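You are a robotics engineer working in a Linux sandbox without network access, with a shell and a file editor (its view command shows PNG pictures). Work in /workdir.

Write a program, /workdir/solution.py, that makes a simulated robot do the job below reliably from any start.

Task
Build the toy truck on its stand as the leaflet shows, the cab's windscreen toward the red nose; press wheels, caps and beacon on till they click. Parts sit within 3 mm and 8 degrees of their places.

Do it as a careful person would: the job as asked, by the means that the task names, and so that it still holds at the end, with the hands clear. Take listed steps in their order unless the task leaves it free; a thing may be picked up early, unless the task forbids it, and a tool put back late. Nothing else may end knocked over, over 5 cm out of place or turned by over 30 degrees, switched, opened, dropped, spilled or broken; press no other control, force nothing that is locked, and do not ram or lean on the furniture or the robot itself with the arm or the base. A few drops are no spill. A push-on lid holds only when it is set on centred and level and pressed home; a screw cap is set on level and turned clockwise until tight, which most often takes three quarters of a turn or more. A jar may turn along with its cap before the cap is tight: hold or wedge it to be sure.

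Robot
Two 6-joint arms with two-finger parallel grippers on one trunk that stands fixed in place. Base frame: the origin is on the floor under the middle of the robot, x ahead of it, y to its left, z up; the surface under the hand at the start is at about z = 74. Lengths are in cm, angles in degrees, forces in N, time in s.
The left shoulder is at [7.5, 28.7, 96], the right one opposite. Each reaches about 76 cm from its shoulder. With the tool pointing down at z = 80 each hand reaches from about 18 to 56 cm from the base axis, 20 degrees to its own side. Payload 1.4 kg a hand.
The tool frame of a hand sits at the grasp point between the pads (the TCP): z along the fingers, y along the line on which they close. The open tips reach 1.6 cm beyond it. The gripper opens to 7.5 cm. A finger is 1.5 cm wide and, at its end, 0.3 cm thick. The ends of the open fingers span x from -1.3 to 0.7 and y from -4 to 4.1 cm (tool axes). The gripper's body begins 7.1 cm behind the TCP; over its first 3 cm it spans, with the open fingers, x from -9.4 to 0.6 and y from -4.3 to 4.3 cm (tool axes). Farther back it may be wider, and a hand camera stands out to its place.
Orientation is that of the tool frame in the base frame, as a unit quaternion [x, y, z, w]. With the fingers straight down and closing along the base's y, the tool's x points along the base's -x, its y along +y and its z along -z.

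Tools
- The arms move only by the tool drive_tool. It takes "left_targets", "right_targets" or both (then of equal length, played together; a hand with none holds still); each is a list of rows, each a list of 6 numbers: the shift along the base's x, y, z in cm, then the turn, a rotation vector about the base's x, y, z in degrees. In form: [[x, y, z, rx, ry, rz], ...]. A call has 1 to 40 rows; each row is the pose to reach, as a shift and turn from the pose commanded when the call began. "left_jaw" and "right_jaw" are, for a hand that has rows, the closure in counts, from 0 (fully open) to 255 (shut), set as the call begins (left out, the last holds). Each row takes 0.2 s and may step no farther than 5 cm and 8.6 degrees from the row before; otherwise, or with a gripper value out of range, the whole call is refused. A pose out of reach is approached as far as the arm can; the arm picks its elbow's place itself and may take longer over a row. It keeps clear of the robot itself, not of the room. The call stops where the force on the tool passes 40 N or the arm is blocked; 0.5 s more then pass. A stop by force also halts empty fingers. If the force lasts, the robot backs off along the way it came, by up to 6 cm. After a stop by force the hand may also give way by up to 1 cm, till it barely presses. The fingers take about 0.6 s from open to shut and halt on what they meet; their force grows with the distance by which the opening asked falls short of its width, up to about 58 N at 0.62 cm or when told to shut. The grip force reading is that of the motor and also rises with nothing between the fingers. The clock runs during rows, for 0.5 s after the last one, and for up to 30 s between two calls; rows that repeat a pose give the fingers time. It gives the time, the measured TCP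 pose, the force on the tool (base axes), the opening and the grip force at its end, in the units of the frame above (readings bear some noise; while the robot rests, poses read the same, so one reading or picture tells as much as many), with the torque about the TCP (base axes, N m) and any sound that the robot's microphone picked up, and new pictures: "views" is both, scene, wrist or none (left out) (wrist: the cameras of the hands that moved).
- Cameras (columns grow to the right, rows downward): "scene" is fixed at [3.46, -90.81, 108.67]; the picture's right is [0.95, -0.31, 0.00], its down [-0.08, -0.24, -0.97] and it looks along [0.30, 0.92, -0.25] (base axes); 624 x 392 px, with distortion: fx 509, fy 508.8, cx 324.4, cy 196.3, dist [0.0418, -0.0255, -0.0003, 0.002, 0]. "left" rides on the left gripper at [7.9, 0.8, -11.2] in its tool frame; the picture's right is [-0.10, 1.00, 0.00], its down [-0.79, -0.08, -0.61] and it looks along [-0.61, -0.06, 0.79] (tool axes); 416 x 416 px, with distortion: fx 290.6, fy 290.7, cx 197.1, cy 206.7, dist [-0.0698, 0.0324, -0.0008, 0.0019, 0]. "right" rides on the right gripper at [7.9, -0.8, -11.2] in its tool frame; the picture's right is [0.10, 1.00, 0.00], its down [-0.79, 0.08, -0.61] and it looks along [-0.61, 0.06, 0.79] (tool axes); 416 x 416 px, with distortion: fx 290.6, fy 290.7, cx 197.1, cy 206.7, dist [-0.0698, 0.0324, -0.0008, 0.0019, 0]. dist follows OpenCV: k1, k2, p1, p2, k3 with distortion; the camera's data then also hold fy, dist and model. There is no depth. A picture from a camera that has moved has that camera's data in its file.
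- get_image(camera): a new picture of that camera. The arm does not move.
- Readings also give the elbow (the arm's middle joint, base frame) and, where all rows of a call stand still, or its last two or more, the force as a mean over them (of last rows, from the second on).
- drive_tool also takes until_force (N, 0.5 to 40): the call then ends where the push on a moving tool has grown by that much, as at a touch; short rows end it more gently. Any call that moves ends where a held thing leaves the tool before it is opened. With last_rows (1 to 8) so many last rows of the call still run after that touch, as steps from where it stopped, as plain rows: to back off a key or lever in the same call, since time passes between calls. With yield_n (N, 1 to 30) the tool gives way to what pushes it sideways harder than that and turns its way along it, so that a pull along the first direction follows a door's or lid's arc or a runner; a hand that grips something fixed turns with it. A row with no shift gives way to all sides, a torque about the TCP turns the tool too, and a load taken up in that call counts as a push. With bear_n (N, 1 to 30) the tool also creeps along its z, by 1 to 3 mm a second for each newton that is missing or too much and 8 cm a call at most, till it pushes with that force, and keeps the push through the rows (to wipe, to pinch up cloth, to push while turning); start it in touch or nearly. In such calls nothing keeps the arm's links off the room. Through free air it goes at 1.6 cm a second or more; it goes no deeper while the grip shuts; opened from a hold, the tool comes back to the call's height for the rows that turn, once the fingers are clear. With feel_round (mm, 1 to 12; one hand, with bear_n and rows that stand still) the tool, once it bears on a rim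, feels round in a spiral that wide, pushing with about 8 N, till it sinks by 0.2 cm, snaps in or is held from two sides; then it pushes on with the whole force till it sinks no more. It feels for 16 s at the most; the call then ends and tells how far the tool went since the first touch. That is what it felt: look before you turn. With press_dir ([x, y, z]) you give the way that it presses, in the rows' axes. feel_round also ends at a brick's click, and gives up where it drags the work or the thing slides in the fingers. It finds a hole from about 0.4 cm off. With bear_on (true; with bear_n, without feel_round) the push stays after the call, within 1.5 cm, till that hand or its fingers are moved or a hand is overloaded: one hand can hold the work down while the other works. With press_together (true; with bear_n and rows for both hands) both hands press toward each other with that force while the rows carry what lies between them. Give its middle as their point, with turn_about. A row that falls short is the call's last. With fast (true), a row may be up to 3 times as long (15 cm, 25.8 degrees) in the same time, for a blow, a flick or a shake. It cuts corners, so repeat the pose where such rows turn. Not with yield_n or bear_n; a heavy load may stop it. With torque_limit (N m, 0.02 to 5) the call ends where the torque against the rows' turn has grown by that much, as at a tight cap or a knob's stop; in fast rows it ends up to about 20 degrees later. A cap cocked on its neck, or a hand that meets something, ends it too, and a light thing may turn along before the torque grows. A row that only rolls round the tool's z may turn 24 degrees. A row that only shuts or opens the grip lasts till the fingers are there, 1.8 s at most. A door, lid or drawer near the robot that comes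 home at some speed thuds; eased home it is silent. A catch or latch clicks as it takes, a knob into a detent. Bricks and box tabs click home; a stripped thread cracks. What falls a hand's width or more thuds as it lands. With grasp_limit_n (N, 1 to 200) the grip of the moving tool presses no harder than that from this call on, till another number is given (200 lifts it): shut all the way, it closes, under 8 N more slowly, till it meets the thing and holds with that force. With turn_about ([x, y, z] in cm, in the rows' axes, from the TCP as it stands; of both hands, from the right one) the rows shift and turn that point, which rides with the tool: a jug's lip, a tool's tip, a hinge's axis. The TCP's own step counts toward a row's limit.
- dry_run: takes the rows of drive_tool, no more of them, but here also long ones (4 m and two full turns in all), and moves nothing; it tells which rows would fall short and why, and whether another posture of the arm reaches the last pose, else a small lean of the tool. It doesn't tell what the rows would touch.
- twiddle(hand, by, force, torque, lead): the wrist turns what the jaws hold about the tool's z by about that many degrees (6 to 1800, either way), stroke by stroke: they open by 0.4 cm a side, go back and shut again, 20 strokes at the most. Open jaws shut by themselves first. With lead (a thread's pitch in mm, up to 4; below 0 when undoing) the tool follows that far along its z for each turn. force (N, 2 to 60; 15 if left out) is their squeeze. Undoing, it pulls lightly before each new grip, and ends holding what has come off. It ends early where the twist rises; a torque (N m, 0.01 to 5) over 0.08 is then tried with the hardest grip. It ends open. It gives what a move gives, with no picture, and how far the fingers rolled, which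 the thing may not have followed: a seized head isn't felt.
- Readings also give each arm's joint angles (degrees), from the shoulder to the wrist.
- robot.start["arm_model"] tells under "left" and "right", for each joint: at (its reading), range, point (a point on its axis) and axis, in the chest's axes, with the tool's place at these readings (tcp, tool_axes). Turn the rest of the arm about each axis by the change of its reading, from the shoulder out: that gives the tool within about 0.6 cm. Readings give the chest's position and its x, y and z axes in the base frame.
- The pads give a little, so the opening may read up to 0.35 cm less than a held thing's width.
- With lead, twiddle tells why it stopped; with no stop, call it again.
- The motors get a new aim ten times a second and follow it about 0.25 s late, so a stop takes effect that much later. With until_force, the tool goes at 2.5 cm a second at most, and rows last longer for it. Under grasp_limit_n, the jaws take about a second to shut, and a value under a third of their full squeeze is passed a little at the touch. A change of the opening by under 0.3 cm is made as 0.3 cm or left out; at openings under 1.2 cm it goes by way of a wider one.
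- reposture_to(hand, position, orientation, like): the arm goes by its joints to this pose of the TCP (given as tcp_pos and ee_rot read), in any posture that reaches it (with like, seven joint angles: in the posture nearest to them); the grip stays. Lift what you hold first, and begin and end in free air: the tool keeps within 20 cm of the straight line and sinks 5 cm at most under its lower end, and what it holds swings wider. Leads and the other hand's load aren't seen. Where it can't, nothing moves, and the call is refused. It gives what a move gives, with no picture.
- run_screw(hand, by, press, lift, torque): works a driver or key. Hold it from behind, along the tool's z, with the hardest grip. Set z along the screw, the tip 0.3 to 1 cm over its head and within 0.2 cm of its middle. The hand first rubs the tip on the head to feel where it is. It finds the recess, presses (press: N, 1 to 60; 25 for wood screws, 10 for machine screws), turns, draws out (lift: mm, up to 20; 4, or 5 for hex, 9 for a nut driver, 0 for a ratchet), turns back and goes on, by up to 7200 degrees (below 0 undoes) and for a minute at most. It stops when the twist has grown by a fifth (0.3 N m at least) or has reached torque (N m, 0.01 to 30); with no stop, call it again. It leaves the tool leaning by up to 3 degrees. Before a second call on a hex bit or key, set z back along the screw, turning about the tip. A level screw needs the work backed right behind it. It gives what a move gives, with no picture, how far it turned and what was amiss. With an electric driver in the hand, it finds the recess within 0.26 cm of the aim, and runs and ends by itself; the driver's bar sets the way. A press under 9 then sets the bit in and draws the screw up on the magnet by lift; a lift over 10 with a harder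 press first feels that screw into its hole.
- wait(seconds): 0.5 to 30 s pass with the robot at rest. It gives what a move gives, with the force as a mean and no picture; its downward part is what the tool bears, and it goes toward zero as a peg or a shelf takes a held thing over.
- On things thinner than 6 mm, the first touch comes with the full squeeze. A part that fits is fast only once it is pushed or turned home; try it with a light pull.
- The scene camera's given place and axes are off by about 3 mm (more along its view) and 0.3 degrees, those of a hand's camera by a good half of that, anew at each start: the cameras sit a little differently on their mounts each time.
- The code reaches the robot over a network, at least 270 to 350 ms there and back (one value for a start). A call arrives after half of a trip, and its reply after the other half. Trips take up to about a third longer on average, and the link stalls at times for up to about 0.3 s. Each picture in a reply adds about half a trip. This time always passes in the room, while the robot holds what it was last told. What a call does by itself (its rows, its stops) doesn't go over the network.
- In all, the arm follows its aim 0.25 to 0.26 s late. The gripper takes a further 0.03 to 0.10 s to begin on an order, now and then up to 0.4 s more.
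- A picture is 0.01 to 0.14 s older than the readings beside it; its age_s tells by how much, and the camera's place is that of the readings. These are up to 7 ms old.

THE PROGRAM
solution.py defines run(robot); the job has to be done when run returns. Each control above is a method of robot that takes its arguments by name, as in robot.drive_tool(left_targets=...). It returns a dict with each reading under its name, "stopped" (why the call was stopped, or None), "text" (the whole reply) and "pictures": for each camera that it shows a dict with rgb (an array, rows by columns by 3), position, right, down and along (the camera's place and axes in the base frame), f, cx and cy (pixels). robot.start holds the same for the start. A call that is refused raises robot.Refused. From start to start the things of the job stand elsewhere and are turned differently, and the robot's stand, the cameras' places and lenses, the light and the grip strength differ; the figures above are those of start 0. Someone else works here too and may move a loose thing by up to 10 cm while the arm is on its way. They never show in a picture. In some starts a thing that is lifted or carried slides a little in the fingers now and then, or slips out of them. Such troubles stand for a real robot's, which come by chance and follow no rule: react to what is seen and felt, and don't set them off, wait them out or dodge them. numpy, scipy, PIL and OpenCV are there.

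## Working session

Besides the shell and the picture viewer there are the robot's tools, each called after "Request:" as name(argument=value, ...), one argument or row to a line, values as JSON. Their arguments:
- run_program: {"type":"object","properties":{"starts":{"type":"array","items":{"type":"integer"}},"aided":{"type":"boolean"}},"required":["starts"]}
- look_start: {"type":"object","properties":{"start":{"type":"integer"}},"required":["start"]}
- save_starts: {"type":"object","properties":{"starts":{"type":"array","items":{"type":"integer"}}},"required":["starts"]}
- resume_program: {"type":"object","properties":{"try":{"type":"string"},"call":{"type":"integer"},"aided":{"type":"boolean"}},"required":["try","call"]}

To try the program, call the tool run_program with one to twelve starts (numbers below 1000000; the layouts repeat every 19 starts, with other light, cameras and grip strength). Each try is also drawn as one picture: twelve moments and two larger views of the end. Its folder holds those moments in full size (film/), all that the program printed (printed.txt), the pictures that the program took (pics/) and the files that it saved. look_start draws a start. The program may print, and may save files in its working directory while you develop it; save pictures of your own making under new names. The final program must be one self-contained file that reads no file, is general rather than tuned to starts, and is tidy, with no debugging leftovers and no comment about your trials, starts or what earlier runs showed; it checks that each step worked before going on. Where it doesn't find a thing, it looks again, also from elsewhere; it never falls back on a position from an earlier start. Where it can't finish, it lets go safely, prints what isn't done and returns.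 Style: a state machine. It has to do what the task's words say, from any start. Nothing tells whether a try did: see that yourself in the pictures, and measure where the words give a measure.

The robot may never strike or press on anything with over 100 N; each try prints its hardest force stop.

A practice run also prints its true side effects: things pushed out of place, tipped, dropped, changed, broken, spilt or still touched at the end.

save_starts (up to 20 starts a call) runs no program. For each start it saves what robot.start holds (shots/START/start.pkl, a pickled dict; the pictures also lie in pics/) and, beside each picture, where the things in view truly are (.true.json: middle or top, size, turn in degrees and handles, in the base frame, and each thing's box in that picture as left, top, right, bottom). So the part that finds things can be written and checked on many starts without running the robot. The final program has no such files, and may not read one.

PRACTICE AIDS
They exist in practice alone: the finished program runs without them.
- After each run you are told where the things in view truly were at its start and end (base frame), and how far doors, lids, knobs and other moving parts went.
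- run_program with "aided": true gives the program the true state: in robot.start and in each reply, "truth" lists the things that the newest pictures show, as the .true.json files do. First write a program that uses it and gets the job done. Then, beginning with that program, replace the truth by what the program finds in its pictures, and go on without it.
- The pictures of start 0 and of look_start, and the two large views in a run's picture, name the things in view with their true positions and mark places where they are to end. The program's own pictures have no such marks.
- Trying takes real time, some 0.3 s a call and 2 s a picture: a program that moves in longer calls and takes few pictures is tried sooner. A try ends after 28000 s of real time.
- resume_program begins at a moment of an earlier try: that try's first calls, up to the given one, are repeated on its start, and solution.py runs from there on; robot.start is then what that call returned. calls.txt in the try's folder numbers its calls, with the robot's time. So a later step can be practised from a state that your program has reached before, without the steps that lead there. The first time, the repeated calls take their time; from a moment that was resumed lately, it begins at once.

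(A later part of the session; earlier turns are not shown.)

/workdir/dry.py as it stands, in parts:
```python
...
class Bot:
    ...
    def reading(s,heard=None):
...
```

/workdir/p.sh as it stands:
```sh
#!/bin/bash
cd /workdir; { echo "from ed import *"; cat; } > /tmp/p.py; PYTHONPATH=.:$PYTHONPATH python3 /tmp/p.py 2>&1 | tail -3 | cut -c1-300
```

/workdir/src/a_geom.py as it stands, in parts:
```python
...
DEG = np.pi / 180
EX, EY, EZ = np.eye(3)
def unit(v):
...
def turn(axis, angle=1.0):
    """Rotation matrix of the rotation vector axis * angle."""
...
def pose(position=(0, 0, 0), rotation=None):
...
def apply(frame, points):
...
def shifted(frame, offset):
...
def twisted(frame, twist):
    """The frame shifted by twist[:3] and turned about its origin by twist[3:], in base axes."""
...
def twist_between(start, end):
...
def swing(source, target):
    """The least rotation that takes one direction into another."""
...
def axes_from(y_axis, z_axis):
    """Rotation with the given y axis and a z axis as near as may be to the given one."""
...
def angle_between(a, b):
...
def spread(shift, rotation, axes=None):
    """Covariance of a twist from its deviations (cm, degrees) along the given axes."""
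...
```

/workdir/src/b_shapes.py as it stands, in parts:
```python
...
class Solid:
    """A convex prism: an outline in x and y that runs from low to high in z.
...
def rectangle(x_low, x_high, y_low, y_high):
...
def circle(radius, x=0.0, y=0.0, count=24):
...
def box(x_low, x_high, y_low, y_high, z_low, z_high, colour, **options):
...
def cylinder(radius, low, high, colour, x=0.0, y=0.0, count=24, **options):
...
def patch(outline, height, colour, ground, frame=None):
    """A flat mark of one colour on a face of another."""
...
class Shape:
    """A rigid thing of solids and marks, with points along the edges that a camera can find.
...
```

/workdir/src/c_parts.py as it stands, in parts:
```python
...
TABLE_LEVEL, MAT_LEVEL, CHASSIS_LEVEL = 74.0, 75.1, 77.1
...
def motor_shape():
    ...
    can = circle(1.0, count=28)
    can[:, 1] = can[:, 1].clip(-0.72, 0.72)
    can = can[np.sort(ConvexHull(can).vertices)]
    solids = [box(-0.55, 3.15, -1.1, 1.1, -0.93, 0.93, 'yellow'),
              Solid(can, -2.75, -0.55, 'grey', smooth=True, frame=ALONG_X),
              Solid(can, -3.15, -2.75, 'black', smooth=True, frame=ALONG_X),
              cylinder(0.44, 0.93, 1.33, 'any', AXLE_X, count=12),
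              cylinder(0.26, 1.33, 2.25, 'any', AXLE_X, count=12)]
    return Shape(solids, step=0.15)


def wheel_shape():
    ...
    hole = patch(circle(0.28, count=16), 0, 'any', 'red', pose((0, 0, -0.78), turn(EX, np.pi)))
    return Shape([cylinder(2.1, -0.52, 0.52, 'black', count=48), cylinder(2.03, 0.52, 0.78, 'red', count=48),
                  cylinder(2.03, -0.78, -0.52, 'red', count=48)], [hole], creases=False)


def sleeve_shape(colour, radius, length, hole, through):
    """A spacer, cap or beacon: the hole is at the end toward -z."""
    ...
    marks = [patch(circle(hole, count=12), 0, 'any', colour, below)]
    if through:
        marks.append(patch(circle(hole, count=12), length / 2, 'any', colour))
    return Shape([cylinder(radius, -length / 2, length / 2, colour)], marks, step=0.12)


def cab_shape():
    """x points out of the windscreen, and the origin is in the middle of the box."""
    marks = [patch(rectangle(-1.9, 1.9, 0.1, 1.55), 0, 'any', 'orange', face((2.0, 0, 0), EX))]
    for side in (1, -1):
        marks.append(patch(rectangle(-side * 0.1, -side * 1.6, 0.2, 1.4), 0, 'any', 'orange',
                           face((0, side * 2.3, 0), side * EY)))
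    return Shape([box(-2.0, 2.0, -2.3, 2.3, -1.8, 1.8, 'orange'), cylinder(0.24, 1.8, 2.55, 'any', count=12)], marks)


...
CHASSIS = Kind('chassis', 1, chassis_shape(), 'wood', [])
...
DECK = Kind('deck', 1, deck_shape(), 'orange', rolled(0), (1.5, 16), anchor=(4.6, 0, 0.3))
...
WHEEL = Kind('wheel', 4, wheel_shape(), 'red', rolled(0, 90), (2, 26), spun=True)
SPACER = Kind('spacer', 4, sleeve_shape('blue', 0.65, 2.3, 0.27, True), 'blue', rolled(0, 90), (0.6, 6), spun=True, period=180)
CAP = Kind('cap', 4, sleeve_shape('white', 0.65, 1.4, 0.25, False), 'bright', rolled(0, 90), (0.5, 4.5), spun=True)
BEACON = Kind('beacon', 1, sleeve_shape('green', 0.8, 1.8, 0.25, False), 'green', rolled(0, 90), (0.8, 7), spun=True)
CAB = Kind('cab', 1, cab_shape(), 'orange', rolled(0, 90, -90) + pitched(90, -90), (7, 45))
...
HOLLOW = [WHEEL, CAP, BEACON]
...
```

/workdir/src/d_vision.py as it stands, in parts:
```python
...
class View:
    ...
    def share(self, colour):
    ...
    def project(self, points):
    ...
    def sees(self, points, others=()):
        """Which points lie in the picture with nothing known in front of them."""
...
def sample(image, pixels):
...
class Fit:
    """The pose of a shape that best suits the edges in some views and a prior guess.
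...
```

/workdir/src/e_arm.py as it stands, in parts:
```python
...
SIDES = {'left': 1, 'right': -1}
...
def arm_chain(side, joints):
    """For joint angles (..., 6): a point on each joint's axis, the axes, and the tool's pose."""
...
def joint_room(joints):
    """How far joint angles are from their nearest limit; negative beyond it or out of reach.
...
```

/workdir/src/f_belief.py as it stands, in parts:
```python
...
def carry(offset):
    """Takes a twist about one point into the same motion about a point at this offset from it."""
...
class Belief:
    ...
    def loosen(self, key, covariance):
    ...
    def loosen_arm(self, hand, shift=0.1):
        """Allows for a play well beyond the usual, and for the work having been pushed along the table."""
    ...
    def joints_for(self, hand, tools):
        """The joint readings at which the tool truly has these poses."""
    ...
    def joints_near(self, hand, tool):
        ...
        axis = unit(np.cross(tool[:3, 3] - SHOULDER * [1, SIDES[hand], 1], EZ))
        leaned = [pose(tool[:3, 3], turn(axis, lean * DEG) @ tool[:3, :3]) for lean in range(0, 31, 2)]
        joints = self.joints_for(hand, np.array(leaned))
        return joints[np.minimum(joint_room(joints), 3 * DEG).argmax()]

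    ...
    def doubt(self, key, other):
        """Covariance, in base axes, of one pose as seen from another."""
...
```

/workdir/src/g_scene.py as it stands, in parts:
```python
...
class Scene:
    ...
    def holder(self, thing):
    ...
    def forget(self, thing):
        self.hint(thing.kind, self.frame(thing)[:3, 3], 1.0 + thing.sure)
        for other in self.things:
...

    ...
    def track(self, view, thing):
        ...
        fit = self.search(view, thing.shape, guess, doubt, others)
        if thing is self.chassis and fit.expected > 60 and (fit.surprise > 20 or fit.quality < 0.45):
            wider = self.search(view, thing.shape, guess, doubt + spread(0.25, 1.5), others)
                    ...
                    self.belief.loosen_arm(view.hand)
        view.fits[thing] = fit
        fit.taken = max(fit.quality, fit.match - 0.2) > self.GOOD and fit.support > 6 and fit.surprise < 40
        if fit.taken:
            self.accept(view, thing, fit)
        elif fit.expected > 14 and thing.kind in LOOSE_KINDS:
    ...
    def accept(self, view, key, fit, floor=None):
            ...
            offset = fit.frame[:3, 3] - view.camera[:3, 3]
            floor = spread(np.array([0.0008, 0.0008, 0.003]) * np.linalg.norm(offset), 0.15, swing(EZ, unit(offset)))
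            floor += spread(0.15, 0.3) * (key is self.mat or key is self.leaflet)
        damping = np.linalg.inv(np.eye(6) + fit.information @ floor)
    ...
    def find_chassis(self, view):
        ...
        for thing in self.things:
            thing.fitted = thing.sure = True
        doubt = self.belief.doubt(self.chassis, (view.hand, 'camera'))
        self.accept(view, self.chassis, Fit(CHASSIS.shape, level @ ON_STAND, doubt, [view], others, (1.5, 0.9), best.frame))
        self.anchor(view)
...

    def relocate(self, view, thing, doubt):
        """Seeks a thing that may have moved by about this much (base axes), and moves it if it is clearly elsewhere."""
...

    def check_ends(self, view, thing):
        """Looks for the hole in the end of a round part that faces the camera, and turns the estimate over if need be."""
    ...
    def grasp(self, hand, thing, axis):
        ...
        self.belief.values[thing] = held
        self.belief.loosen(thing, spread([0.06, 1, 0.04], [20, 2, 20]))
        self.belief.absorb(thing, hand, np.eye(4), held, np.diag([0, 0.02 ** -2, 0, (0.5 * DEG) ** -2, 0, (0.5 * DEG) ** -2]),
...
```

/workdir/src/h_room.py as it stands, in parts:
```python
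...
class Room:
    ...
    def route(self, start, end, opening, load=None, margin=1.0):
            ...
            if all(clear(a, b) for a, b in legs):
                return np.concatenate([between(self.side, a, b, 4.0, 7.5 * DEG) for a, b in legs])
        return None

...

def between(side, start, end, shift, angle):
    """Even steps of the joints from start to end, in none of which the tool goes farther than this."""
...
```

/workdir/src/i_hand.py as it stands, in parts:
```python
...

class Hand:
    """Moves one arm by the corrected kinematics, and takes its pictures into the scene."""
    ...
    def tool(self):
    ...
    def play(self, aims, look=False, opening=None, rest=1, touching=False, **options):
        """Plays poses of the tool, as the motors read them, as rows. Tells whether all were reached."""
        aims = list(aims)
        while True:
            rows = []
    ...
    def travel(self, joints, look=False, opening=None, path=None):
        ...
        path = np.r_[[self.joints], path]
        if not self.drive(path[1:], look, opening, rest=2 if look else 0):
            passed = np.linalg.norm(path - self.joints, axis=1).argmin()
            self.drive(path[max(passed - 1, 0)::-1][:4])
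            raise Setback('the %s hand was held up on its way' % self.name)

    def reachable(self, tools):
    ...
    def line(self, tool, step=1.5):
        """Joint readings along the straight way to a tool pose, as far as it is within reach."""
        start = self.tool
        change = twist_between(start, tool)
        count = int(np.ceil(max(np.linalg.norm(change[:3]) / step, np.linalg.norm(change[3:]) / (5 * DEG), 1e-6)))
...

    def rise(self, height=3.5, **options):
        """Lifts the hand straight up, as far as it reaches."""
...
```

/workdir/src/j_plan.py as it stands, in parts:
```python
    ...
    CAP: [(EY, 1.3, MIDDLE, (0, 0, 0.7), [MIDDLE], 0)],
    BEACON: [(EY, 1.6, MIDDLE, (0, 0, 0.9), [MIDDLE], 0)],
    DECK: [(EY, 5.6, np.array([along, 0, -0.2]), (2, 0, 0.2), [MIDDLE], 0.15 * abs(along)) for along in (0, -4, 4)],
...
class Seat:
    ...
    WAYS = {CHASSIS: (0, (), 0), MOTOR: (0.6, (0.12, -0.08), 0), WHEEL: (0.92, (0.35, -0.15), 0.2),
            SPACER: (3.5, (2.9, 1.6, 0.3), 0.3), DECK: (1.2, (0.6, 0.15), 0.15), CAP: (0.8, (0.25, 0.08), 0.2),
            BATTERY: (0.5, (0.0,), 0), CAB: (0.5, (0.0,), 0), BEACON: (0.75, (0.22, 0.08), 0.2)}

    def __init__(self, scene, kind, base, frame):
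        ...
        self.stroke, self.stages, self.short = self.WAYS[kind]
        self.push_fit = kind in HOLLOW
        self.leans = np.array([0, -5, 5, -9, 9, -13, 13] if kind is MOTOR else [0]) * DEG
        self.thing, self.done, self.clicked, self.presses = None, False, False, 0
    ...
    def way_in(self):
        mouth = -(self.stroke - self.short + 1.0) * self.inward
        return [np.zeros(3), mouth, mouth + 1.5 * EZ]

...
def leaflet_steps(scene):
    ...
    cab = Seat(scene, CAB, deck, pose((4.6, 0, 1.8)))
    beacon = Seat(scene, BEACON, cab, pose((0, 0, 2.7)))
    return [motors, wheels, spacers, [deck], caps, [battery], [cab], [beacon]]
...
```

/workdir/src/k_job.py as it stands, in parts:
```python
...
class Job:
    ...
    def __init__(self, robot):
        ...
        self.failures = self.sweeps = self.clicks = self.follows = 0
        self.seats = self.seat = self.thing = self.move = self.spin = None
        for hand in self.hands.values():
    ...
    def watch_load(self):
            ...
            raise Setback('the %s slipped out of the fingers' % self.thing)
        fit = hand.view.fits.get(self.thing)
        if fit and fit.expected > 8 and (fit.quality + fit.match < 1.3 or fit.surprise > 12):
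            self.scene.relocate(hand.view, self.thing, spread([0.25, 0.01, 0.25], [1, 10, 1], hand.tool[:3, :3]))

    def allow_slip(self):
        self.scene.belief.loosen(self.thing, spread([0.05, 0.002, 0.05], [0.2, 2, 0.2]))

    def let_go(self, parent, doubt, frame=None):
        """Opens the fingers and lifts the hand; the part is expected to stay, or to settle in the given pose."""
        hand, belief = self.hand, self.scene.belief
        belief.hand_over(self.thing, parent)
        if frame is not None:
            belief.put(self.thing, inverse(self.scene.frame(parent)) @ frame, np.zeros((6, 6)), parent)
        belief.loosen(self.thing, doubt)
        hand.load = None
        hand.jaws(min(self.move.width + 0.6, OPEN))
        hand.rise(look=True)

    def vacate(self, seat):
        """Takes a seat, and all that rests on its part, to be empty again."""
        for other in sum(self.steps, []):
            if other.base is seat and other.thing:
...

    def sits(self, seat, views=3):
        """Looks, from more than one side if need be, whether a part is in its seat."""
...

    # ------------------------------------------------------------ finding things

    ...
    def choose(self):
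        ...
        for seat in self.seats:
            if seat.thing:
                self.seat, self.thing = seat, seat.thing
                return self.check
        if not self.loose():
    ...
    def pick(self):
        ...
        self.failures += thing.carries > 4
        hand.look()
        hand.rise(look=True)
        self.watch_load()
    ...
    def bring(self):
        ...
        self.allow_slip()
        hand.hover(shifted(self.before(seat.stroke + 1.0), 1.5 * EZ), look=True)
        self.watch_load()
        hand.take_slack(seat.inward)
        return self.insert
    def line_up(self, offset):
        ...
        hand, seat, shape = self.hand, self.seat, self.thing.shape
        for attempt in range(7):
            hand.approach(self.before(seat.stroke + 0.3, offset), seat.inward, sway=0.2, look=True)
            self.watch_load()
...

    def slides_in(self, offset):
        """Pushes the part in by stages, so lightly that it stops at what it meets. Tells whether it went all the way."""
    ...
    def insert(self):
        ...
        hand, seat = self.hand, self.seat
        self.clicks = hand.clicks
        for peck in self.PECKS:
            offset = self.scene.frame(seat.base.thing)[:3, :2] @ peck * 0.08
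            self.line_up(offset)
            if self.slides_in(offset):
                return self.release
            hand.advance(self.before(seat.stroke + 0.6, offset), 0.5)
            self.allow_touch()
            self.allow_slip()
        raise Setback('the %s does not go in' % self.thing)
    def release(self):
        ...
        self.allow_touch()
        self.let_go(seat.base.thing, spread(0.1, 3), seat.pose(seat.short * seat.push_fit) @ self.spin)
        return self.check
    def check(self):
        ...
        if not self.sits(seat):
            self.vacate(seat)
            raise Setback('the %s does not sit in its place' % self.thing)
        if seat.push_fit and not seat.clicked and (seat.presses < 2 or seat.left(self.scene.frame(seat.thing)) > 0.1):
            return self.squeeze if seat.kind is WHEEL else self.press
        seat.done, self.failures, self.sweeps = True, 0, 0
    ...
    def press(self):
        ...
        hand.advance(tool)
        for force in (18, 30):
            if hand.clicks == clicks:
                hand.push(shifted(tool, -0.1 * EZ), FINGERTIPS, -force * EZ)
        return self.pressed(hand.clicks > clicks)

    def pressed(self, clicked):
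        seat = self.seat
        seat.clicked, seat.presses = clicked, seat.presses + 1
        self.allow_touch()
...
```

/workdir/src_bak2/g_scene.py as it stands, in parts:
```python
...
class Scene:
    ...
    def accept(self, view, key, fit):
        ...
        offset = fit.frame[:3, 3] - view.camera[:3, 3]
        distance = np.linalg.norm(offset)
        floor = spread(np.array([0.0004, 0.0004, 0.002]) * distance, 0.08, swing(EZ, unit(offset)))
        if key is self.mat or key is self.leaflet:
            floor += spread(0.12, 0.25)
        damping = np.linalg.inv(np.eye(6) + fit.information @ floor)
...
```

```bash
cd /workdir && cp -r src src_bak3 && ./p.sh <<'E'
# models
sub('c_parts',"can[:, 1].clip(-0.72, 0.72)","can[:, 1].clip(-0.75, 0.75)")
sub('c_parts',"box(-0.55, 3.15, -1.1, 1.1, -0.93, 0.93, 'yellow')","box(-0.54, 3.14, -1.08, 1.08, -0.93, 0.93, 'yellow')")
sub('c_parts',"Solid(can, -2.75, -0.55,","Solid(can, -2.66, -0.54,")
sub('c_parts',"Solid(can, -3.15, -2.75,","Solid(can, -3.13, -2.66,")
sub('c_parts',"cylinder(0.26, 1.33, 2.25,","cylinder(0.26, 1.33, 2.23,")
sub('c_parts',"cylinder(2.1, -0.52, 0.52, 'black', count=48), cylinder(2.03, 0.52, 0.78, 'red', count=48),\n                  cylinder(2.03, -0.78, -0.52,","cylinder(2.08, -0.54, 0.54, 'black', count=48), cylinder(2.02, 0.54, 0.78, 'red', count=48),\n                  cylinder(2.02, -0.78, -0.54,")
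between('c_parts',"    if through:\n","def cab_shape",'''    if through:
        marks.append(patch(circle(hole, count=12), length / 2, 'any', colour))
        return Shape([cylinder(radius, -length / 2, length / 2, colour)], marks, step=0.12)
    return Shape([cylinder(radius, -length / 2, length / 2 - 0.08, colour)], marks, step=0.12,
                 plain=[cylinder(radius - 0.14, length / 2 - 0.08, length / 2, colour)])


''')
sub('c_parts',"rectangle(-1.9, 1.9, 0.1, 1.55)","rectangle(-1.87, 1.87, 0.1, 1.45)")
sub('c_parts',"rectangle(-side * 0.1, -side * 1.6, 0.2, 1.4)","rectangle(-side * 0.12, -side * 1.54, 0.2, 1.4)")
sub('c_parts',"cylinder(0.24, 1.8, 2.55, 'any', count=12)","cylinder(0.24, 1.8, 2.6, 'any', count=12)")
sub('c_parts',"sleeve_shape('green', 0.8, 1.8, 0.25, False)","sleeve_shape('green', 0.79, 1.5, 0.25, False)")
sub('c_parts',"sleeve_shape('white', 0.65, 1.4,","sleeve_shape('white', 0.64, 1.4,")
sub('c_parts',"sleeve_shape('blue', 0.65, 2.3,","sleeve_shape('blue', 0.64, 2.28,")
sub('j_plan',"BEACON: [(EY, 1.6, MIDDLE, (0, 0, 0.9)","BEACON: [(EY, 1.6, MIDDLE, (0, 0, 0.75)")
sub('j_plan',"cab, pose((0, 0, 2.7)))","cab, pose((0, 0, 2.55)))")
sub('j_plan',"SPACER: (3.5, (2.9, 1.6, 0.3), 0.3)","SPACER: (3.5, (3.0, 2.55), 2.7)")
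sub('j_plan',"BEACON: (0.75, (0.22, 0.08), 0.2)","BEACON: (0.8, (0.25, 0.08), 0.2)")
sub('j_plan',"        self.push_fit = kind in HOLLOW\n","        self.push_fit, self.lift = kind in HOLLOW, 2.6 if kind is WHEEL else 1.5\n")
sub('j_plan',"mouth + 1.5 * EZ]","mouth + self.lift * EZ]")

# arm
sub('f_belief','''        leaned = [pose(tool[:3, 3], turn(axis, lean * DEG) @ tool[:3, :3]) for lean in range(0, 31, 2)]
        joints = self.joints_for(hand, np.array(leaned))
        return joints[np.minimum(joint_room(joints), 3 * DEG).argmax()]''','''        leans = np.arange(0, 31, 2) * DEG
        joints = self.joints_for(hand, np.array([pose(tool[:3, 3], turn(axis, lean) @ tool[:3, :3]) for lean in leans]))
        return joints[(np.minimum(joint_room(joints), 3 * DEG) - 0.2 * leans).argmax()]''')
sub('h_room','''                return np.concatenate([between(self.side, a, b, 4.0, 7.5 * DEG) for a, b in legs])
''','''                path = np.concatenate([[start]] + [between(self.side, a, b, 4.0, 7.5 * DEG) for a, b in legs])
                return eased(self.side, path)
''')
sub('h_room','''def between(side, start, end, shift, angle):''','''def eased(side, path):
    """The steps of a path after its first point, made shorter near its end and held at its sharp turns."""
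    points = arm_chain(side, path)[2][:, :3, 3]
    steps, result = np.diff(points, axis=0), []
    for index, step in enumerate(steps):
        if index and min(np.linalg.norm(steps[index - 1:index + 1], axis=1)) > 0.7 and angle_between(steps[index - 1], step) > 45 * DEG:
            result.append(path[index])
        near = np.linalg.norm(points[index + 1] - points[-1]) < 3
        result += list(between(side, path[index], path[index + 1], 1.5, 4 * DEG)) if near else [path[index + 1]]
    return np.array(result)


def between(side, start, end, shift, angle):''')
sub('i_hand','''        aims = list(aims)
        while True:''','''        aims = [step for start, end in zip([self.command, *aims], aims) for step in steps_between(start, end, 4.6, 8 * DEG)]
        while True:''')
between('i_hand',"        start = self.tool\n        change = twist_between(start, tool)","    def rise(",'''        tools = steps_between(self.tool, tool, step, 5 * DEG)
        path = self.joints_for(np.array(tools))
        return np.r_[[self.joints], path[joint_room(path) > -2 * DEG]][-len(tools):]

''')
sub('i_hand','''class Hand:''','''def steps_between(start, end, shift, angle):
    """Even steps from one pose to another, none longer than this."""
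    change = twist_between(start, end)
    count = int(np.ceil(max(np.linalg.norm(change[:3]) / shift, np.linalg.norm(change[3:]) / angle, 1e-6)))
    return [twisted(start, change * (k + 1) / count) for k in range(count)]


class Hand:''')
sub('i_hand','''        if not self.drive(path[1:], look, opening, rest=2 if look else 0):
            passed''','''        if not self.drive(path[1:], look, opening, rest=2 if look else 0):
            if 'left the tool' in str(self.reading['stopped']):
                self.jaws(0)
                raise Setback('the %s slipped out of the fingers' % self.load)
            passed''')

# scene
sub('g_scene','''            floor = spread(np.array([0.0008, 0.0008, 0.003]) * np.linalg.norm(offset), 0.15, swing(EZ, unit(offset)))
''','''            distance = np.linalg.norm(offset)
            depth = 0.04 if key in SIDES else 5.0 if self.holder(key) else 0.006 * distance ** 2 / key.shape.radius
            floor = spread([0.0008 * distance, 0.0008 * distance, max(depth, 0.003 * distance)], 0.15, swing(EZ, unit(offset)))
''')
between('g_scene',"        if thing is self.chassis and fit.expected > 60 and (fit.surprise > 20","        view.fits[thing] = fit\n        fit.taken = max",'''        for shift, angle, poor in ((0.25, 1.5, 0.45), (1.0, 3, 0.3)) if thing is self.chassis else ():
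            if fit.expected > 60 and (fit.surprise > 20 or fit.quality < poor):
                wider = self.search(view, thing.shape, guess, doubt + spread(shift, angle), others)
                if wider.quality > max(self.GOOD, fit.quality + 0.08 * (fit.surprise < 20)) - 0.01:
                    fit = wider
                    self.jostle(4 * shift if view.anchored else 1)
                    if not view.anchored:
                        self.belief.loosen_arm(view.hand, 0.4 * shift)
''')
between('g_scene',"    def relocate(self, view, thing, doubt):","        if fit.taken:\n            axes",'''    def relocate(self, view, thing, doubt, earlier=None):
        """Seeks a thing that may have moved by about this much (base axes), and moves it if it is clearly elsewhere.

        A held thing has moved only if the new pose suits this view far better than it suits an earlier one.
        """
        guess, others, tracked = self.frame(thing), self.blockers(view.hand, thing), view.fits.get(thing)
        twists = np.random.default_rng(0).multivariate_normal(np.zeros(6), doubt, 16) * (np.arange(16) > 0)[:, None]
        wide = doubt + self.belief.doubt(thing, (view.hand, 'camera'))
        fits = [Fit(thing.shape, guess, wide, [view], others, (6, 3, 1.5, 0.9), twisted(guess, twist)) for twist in twists]
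        fit = max(fits, key=lambda fit: fit.support * (fit.match + fit.quality) * np.exp(-0.01 * fit.surprise))
        before = tracked.quality + tracked.match if tracked and tracked.surprise < 12 else 0.7
        fit.taken = fit.quality + fit.match > max(before + 0.22, 1.1) and fit.support > 6 and fit.surprise < 25
        if fit.taken and earlier:
            earlier.camera = view.camera
            trials = [Fit(thing.shape, frame, spread(0.01, 0.1), [shown], others, (1.2,))
                      for shown in (view, earlier) for frame in (fit.frame, guess)]
            fit.taken = np.dot([1, -1, -1, 1], [trial.quality + trial.match for trial in trials]) > 0.5
''')
sub('g_scene','''    def check_ends(self, view, thing):''','''    def settle(self, thing):
        """A part that is clear of the mat's edge, and nearly in one of its resting poses, is in that pose."""
        frame, kind = self.frame(thing), thing.kind
        edge = self.off_mat(apply(frame, kind.shape.corners))
        if kind is DECK or edge.min() < 0.1 and edge.max() > -0.1:
            return
        for rest, height, _ in kind.rests:
            up = unit(frame[2, :3] * ([1, 1, 0] if abs(rest[2, 2]) < 0.5 else EZ) + 1e-9) if kind.spun else rest[2]
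            level = height + (MAT_LEVEL if edge.max() < 0 else TABLE_LEVEL)
            settled = pose((*frame[:2, 3], level), swing(frame[:3, :3] @ up, EZ) @ frame[:3, :3])
            change, sureness = twist_between(frame, settled), np.diag([0, 0, 0.03 ** -2, (0.7 * DEG) ** -2, (0.7 * DEG) ** -2, 0])
            if change @ np.linalg.solve(self.belief.doubt(thing, None) + spread(0.06, 2), change) < 12:
                self.belief.absorb(thing, None, np.eye(4), settled, sureness, np.zeros(6), alone=True)
                return

    def shows_post(self, view, top, without):
        """Whether the view shows the bare end of a post at this point; None if it cannot tell."""
        points = top - np.array([0.15, 0.3, 0.45])[:, None] * EZ
        others = [item for item in self.blockers(view.hand, without) if item[0] is not CHASSIS.shape]
        if not view.sees(points, others).all() or np.linalg.norm(top - view.camera[:3, 3]) > 26:
            return None
        shifts = np.array(list(product((-2, 0, 2), repeat=2)))
        return sample(view.share('wood'), view.project(points) + shifts[:, None]).mean(axis=1).max() > 0.6

    def check_ends(self, view, thing):''')
sub('g_scene',"self.hint(thing.kind, self.frame(thing)[:3, 3], 1.0 + thing.sure)","self.hint(thing.kind, np.r_[self.frame(thing)[:2, 3], MAT_LEVEL + 1], 1.0 + thing.sure)")
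sub('g_scene',"self.belief.loosen(thing, spread([0.06, 1, 0.04], [20, 2, 20]))","self.belief.loosen(thing, spread([0.06, 1, 0.03], [20, 1.5, 20]))")

# job
sub('k_job',"self.seats = self.seat = self.thing = self.move = self.spin = None","self.seats = self.seat = self.thing = self.move = self.spin = self.first_sight = None")
between('k_job',"        fit = hand.view.fits.get(self.thing)\n","    def let_go",'''        fit = hand.view.fits.get(self.thing)
        if fit and fit.expected > 8 and (fit.quality + fit.match < 1.3 or fit.surprise > 12):
            lever = carry(fit.frame[:3, 3] - apply(hand.tool, EZ))
            slide = lever @ spread([0.1, 0.01, 0.4], [1, 10, 1], axes_from(hand.tool[:3, 1], -EZ)) @ lever.T
            if self.scene.relocate(hand.view, self.thing, slide, self.first_sight):
                self.first_sight = hand.view

    def watch_base(self):
        """Makes sure in the last picture that the thing which is to take the part is still in its own seat."""
        base, view = self.seat.base, self.hand.view
        fit = view.fits.get(base.thing)
        if base.base and fit and fit.expected > 20 and fit.quality < 0.35:
            moved = self.scene.relocate(view, base.thing, spread(0.3, 12))
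            if not base.holds(self.scene.frame(base.thing)) or not moved and fit.quality < 0.2:
                base.done = False
                raise Setback('the %s may have left its place' % base.thing)

    def allow_slip(self):
        self.scene.belief.loosen(self.thing, spread([0.02, 0.002, 0.02], [0.1, 0.7, 0.1]))

''')
between('k_job',"    def sits(self, seat, views=3):","    # ------------------------------------------------------------ finding",'''    def sits(self, seat):
        """Looks, from more than one side if need be, whether a part is in its seat. A white cap shows by hiding its post."""
        scene, thing = self.scene, seat.thing
        for azimuth in (None, 50, -50, 0):
            if azimuth is not None or thing is not self.thing:
                point = scene.frame(thing)[:3, 3]
                self.nearer(point)
                scene.belief.loosen(thing, spread(0.05, 1.5))
                if not self.glance(point, 17, 60, self.bearing(point) + (azimuth or 0), []):
                    continue
            view = self.hand.view
            if seat.kind is CAP:
                if scene.shows_post(view, apply(seat.pose(), (0, 0, 0.1)), thing) == np.False_:
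                    return True
                continue
            if thing in view.fits:
                scene.relocate(view, thing, spread(0.3, 10))
            if self.hand.sees(thing) and seat.holds(scene.frame(thing)):
                return True
        return False

''')
sub('k_job','''            if seat.thing:
                self.seat, self.thing = seat, seat.thing
                return self.check''','''            if seat.thing:
                self.seat, self.thing = seat, None
                return self.check''')
sub('k_job','''                    thing.sure = True
''','''                    thing.sure = True
                    scene.settle(thing)
''')
sub('k_job','''        hand.look()
        hand.rise(look=True)''','''        self.first_sight = hand.look()
        hand.rise(look=True)''')
sub('k_job','''1.0), 1.5 * EZ), look=True)
        self.watch_load()
''','''1.0), seat.lift * EZ), look=True)
        self.watch_load()
        self.watch_base()
''')
between('k_job',"        for attempt in range(7):\n            hand.approach(self.before","    def slides_in",'''        doubts = 0
        for attempt in range(7):
            hand.approach(self.before(seat.stroke + 0.3, offset), seat.inward, sway=0.2, look=True)
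            self.watch_load()
            self.watch_base()
            error = twist_between(hand.tool, self.before(seat.stroke + 0.3, offset))
            points = apply(self.scene.frame(self.thing), -shape.half[2:, None] * EZ if self.thing.kind.spun else shape.corners)
            misses = np.cross(error[:3] + np.cross(error[3:], points - hand.tool[:3, 3]), seat.inward)
            placed = hand.view.anchored or hand.sees(self.scene.chassis)
            if placed and np.linalg.norm(misses, axis=1).max() < 0.04 + 0.004 * shape.radius + 0.012 * attempt:
                return
            doubts += not placed or attempt > 0 and error[:3] @ seat.inward > 0.25
            if doubts > 1:
                break
        raise Setback('the %s does not line up with its place' % self.thing)

''')
sub('k_job','''            if self.slides_in(offset):
                return self.release
''','''            if self.slides_in(offset):
                if seat.kind in (CAP, BEACON):
                    self.push_home(self.before(0.1, offset), hand.grip[:3, 3])
                return self.release
''')
sub('k_job','''        self.let_go(seat.base.thing, spread(0.1, 3), seat.pose(seat.short * seat.push_fit) @ self.spin)''',
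'''        short = seat.short if seat.push_fit and not seat.clicked else 0
        self.let_go(seat.base.thing, spread(0.04, 1) if seat.clicked else spread(0.1, 3), seat.pose(short) @ self.spin)''')
sub('k_job','''            self.vacate(seat)
            raise Setback('the %s does not sit in its place' % self.thing)
''','''            self.vacate(seat)
            raise Setback('the %s does not sit in its place' % seat.kind)
        self.thing = seat.thing
''')
sub('k_job','''        for force in (18, 30):
            if hand.clicks == clicks:
                hand.push(shifted(tool, -0.1 * EZ), FINGERTIPS, -force * EZ)
        return self.pressed(hand.clicks > clicks)
''','''        self.push_home(shifted(tool, -0.1 * EZ), FINGERTIPS)
        return self.pressed(hand.clicks > clicks)

    def push_home(self, tool, point):
        """Pushes down at a point of the hand, and then harder, till there is a click."""
        for force in (18, 28):
            if self.hand.clicks == self.clicks:
                self.hand.push(tool, point, -force * EZ)
''')
sub('k_job','''        clicks = hand.clicks
        hand.advance(tool)
''','''        self.clicks = hand.clicks
        hand.advance(tool)
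''')
sub('k_job','''FINGERTIPS)
        return self.pressed(hand.clicks > clicks)''','''FINGERTIPS)
        return self.pressed()''')
sub('k_job','''        clicks = hand.clicks
        hand.jaws(0)
        hand.jaws(5.0)
        return self.pressed(hand.clicks > clicks)''','''        self.clicks = hand.clicks
        hand.jaws(0)
        hand.jaws(5.0)
        return self.pressed()''')
sub('k_job','''    def pressed(self, clicked):
        seat = self.seat
''','''    def pressed(self):
        seat, clicked = self.seat, self.hand.clicks > self.clicks
''')
E
grep -n "def holder" -A3 src/g_scene.py; sed -n 83,94p src/b_shapes.py
```

```text
58:    def holder(self, thing):
59-        parent = self.belief.parents[thing]
60-        return parent if parent in SIDES else None
61-
    def __init__(self, solids, marks=(), plain=(), step=0.2, creases=True):
        self.solids = list(solids) + list(plain)
        self.corners = np.concatenate([solid.corners for solid in self.solids])
        self.planes = np.concatenate([solid.planes for solid in self.solids])
        self.first_plane = np.cumsum([0] + [len(solid.planes) for solid in self.solids[:-1]])
        self.middle, self.half = (self.corners.min(axis=0) + self.corners.max(axis=0)) / 2, np.ptp(self.corners, axis=0) / 2
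        self.radius = np.linalg.norm(self.corners - self.middle, axis=1).max()
        lines = [(a, b, solid.planes[left, :3], solid.planes[right, :3], solid.colours[left],
                  solid.colours[right], sharp and (creases or solid.colours[left] != solid.colours[right]))
                 for solid in solids for a, b, left, right, sharp in solid.edges]
        solid_lines = len(lines)
        for outline, normal, colour, ground in marks:
```

```bash
cd /workdir && ls && wc -l src/*.py && cat build.py && cat e2.py && cat rec.py
```

```text
ba.pkl
ba.py
build.py
c1.py
cal0.pkl
cams0.pkl
ck.py
dev.py
dry.py
e1.py
e2.py
e3.py
e4.py
ed.py
g1.py
geo.py
kin.py
m2.py
m3.py
mont.py
nn.sh
p.sh
pics
rec.py
replay.py
runs
sheet.py
shots
show.py
solution.py
src
src_bak1
src_bak2
src_bak3
start0
sv.py
t1.py
t10.py
t11.py
t12.py
t13.py
t14.py
t15.py
t16.py
t17.py
t18.py
t19.py
t2.py
t20.py
t21.py
t22.py
t23.py
t24.py
t25.py
t26.py
t27.py
t28.py
t29.py
t3.py
t30.py
t31.py
t32.py
t33.py
t34.py
t35.py
t36.py
t37.py
t38.py
t39.py
t4.py
t40.py
t41.py
t42.py
t43.py
t44.py
t45.py
t46.py
t47.py
t48.py
t49.py
t5.py
t6.py
t7.py
t8.py
t9.py
tab.py
te.py
v
xlib.py
   110 src/a_geom.py
   151 src/b_shapes.py
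   198 src/c_parts.py
   354 src/d_vision.py
    81 src/e_arm.py
   173 src/f_belief.py
   491 src/g_scene.py
   195 src/h_room.py
   222 src/i_hand.py
   368 src/j_plan.py
   469 src/k_job.py
  2812 total
import glob,sys
src=''.join(open(f).read() for f in sorted(glob.glob('/workdir/src/*.py')))
for extra in sys.argv[1:]: src+='\n\n'+open(extra).read()
open('/workdir/solution.py','w').write(src); compile(src,'solution.py','exec'); print(len(src.splitlines()),'lines')
def run(robot): start_job(robot,limit=900)
import pickle, time, traceback, os, sys, types, re
np.set_printoptions(precision=2,suppress=True,linewidth=220)
cv2.setNumThreads(1)
START=int(re.findall(r'start(\d+)',os.getcwd())[0]) if 'start' in os.getcwd() else -1
class Rec:
    def __init__(s,robot):
        s.robot=robot; s.start=robot.start; s.Refused=robot.Refused; s.log=[]; s.t0=time.time(); s.inside=0; s.n=0; s.keep('start',{},robot.start)
    def keep(s,n,kw,r):
        r=dict(r); r['pictures']={k:dict(p,rgb=cv2.imencode('.png',p['rgb'],[cv2.IMWRITE_PNG_COMPRESSION,1])[1]) for k,p in r.get('pictures',{}).items() if k!='scene'}
        s.last=r
        with open('log.pkl','ab') as f: pickle.dump((n,kw,r),f)
    def __getattr__(s,name):
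        if name.startswith('__'): raise AttributeError(name)
        def call(**kw):
            if s.n>=s.limit or os.path.exists('/workdir/STOP'): raise RuntimeError('dev limit')
            t=time.time(); r=getattr(s.robot,name)(**kw); s.inside+=time.time()-t; s.n+=1; s.keep(name,kw,r)
            note('  #%d %s stop=%s'%(s.n,name,r.get('stopped'))) if r.get('stopped') else None
            return r
        return call
KINDS={k.name:k for k in [CHASSIS,STAND,MAT,LEAFLET]+LOOSE_KINDS}
class Pk(pickle.Pickler):
    def persistent_id(s,o):
        if isinstance(o,Kind): return ('kind',o.name)
        if isinstance(o,Shape):
            for k in KINDS.values():
                if k.shape is o: return ('shape',k.name)
        if isinstance(o,Rec): return ('robot',0)
        if isinstance(o,(View,Patch,Edges)): return ('none',0)
        if isinstance(o,type) and globals().get(o.__name__) is o and o.__module__==Job.__module__: return ('class',o.__name__)
        if isinstance(o,dict) and 'pictures' in o: return ('dict',{k:v for k,v in o.items() if k!='pictures'})
class Up(pickle.Unpickler):
    def persistent_load(s,p):
        return {'kind':lambda:KINDS[p[1]],'shape':lambda:KINDS[p[1]].shape,'robot':lambda:s.robot,'none':lambda:None,'class':lambda:globals()[p[1]],'dict':lambda:p[1]}[p[0]]()
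def note(*a):
    with open('notes.txt','a') as f: print(*a,file=f)
def checkpoint(job,robot,state):
    os.makedirs('ck',exist_ok=True)
    for l in job.scene.lenses.values(): l.__dict__.setdefault('x',0)
    maps={h:(l.__dict__.pop('maps'),l.__dict__.pop('inside')) for h,l in job.scene.lenses.items()}
    with open('ck/%d.pkl'%robot.n,'wb') as f: Pk(f).dump((job,state))
    for h,l in job.scene.lenses.items(): l.maps,l.inside=maps[h]
    if not os.path.exists('ck/maps.pkl'): pickle.dump(maps,open('ck/maps.pkl','wb'))
def restore(folder,n,robot):
    u=Up(open('%s/ck/%d.pkl'%(folder,n),'rb')); u.robot=robot; job,state=u.load(); maps=pickle.load(open(folder+'/ck/maps.pkl','rb'))
    for h,l in job.scene.lenses.items(): l.maps,l.inside=maps[h]
    if robot: robot.n=n; open('first.txt','w').write(str(n))
    return job,state
def brief(v): return ' '.join('%s:%.0f,%.0f/%d/%.0f%s'%(str(k)[:3],100*x.quality,100*x.match,x.support,x.surprise,'' if x.taken else '!') for k,x in v.fits.items() if x.expected>8 and k.kind not in (MAT,LEAFLET))
ROBOT=[None]
_observe=Scene.observe
def _obs(self,hand,picture,*a):
    v=_observe(self,hand,picture,*a); n=ROBOT[0].n; note("  #%d %s %s%s"%(n,hand[0],"" if v.anchored else "NOGRID ",brief(v)))
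    with open('seen.pkl','ab') as f: pickle.dump((n,hand,v.camera,self.lenses[hand].casts[-15:],self.frame(hand),self.openings[hand],[(t.kind.name,self.frame(t),t in v.fits and v.fits[t].taken) for t in self.things]),f)
    return v
Scene.observe=_obs
def extra(r): return ' | '.join(l for l in r['text'].split('\n') if not re.match(r'(left|right|chest|clock|head|stops so|taken)',l) or 'out of reach' in l)[:200]
NAMES={'drive motor':'motor','bottle cap wheel':'wheel','spacer':'spacer','post cap':'cap','truck cab':'cab','battery pack':'battery','truck deck':'deck','beacon':'beacon'}
def true_err(job,t):
    tr=ROBOT[0].last.get('truth') or []; tr=tr.get('things',[]) if isinstance(tr,dict) else tr
    c=apply(job.scene.frame(t),t.shape.middle); d=[np.array(x['centre'])-c for x in tr if NAMES.get(x['name'])==t.kind.name]
    return min(d,key=np.linalg.norm) if d else None
def offs(job):
    seat=job.seat; F=job.scene.frame(job.thing); S=seat.pose()@job.spin; B=job.scene.frame(seat.base.thing)[:3,:3]
    tw=twist_between(S,F); r=job.hand.reading; h=job.hand.name
    ang=angle_between(F[:3,2],S[:3,2])/DEG if job.thing.kind.spun else B.T@tw[3:]/DEG
    return '#%d off %s ang %s F %s w %.2f %s'%(ROBOT[0].n,B.T@tw[:3],np.round(ang,1),(B.T@np.array(r[h+'_ft_force'])).round(0),r[h+'_grip_width'],extra(r))
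STATES='survey choose search study plan pick put_down bring insert release check squeeze press recover finish'.split()
def wrap(name):
    f=getattr(Job,name)
    def g(self):
        if name not in ('choose','plan','release'): checkpoint(self,ROBOT[0],name)
        note('%s @%d %s %s'%(name,ROBOT[0].n,self.thing,self.hand))
        if name=='release': note('  I in',offs(self))
        try: r=f(self)
        except Setback as e: note('  SETBACK @%d %s: %s'%(ROBOT[0].n,name,e)); raise
        if name=='plan' and self.move and r==self.pick:
            m=self.move; note('  move',self.thing,m.hand,'w',m.width,'cost %.1f'%m.cost,'z',(m.source@m.grasp)[:3,2],(m.target@m.grasp)[:3,2],'from',m.source[:3,3].round(1),'to',m.target[:3,3].round(1),'seat' if m.seat else 'rest')
        if name=='survey' and getattr(ROBOT[0],'survey_only',0): report(self); return None
        if name=='check': note('  I sits',self.thing,offs(self))
        return r
    g.__name__=name; setattr(Job,name,g)
def after(cls,name,fn):
    f=getattr(cls,name)
    def g(self,*a,**k):
        r=f(self,*a,**k); fn(self,r,*a); return r
    setattr(cls,name,g)
JOB=[None]
def report(job):
    checkpoint(job,ROBOT[0],'choose')
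    print('count',' '.join('%s%d'%(k.name[:3],len(job.scene.of_kind(k))) for k in LOOSE_KINDS if len(job.scene.of_kind(k))!=k.count),'leaflet',bool(job.scene.leaflet))
after(Job,'line_up',lambda s,r,o:note('  I mouth',s.thing,offs(s)))
after(Hand,'advance',lambda s,r,*a:note('  I   adv',offs(JOB[0])) if s.load and JOB[0].seat and JOB[0].spin is not None else None)
after(Hand,'push',lambda s,r,*a:note('  I push #%d'%ROBOT[0].n,r,a[2],s.tool[:3,3]-a[0][:3,3],extra(s.reading)))
after(Hand,'jaws',lambda s,r,*a:note('  I jaws #%d'%ROBOT[0].n,s.opening,extra(s.reading)) if a[0]==0 else None)
after(Scene,'relocate',lambda s,r,v,t,d:r and note('  relocate #%d'%ROBOT[0].n,t,brief(v)))
def start_job(robot,resume=None,limit=1500,prepare=None,survey_only=0):
    r=Rec(robot); r.survey_only=survey_only; ROBOT[0]=r; r.limit=limit
    for s in STATES: wrap(s)
    try:
        if resume: job,state=restore('/workdir/runs/'+resume[0],resume[1],r); state=resume[2] if len(resume)>2 else state
        else: job,state=Job(r),'find_chassis'
        JOB[0]=job
        if prepare: prepare(job)
        job.run(getattr(job,state))
    except Exception: print(traceback.format_exc()[-400:]); note(traceback.format_exc())
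    print('calls',r.n,'real %.0f cpu %.0f'%(time.time()-r.t0,time.process_time()))
```

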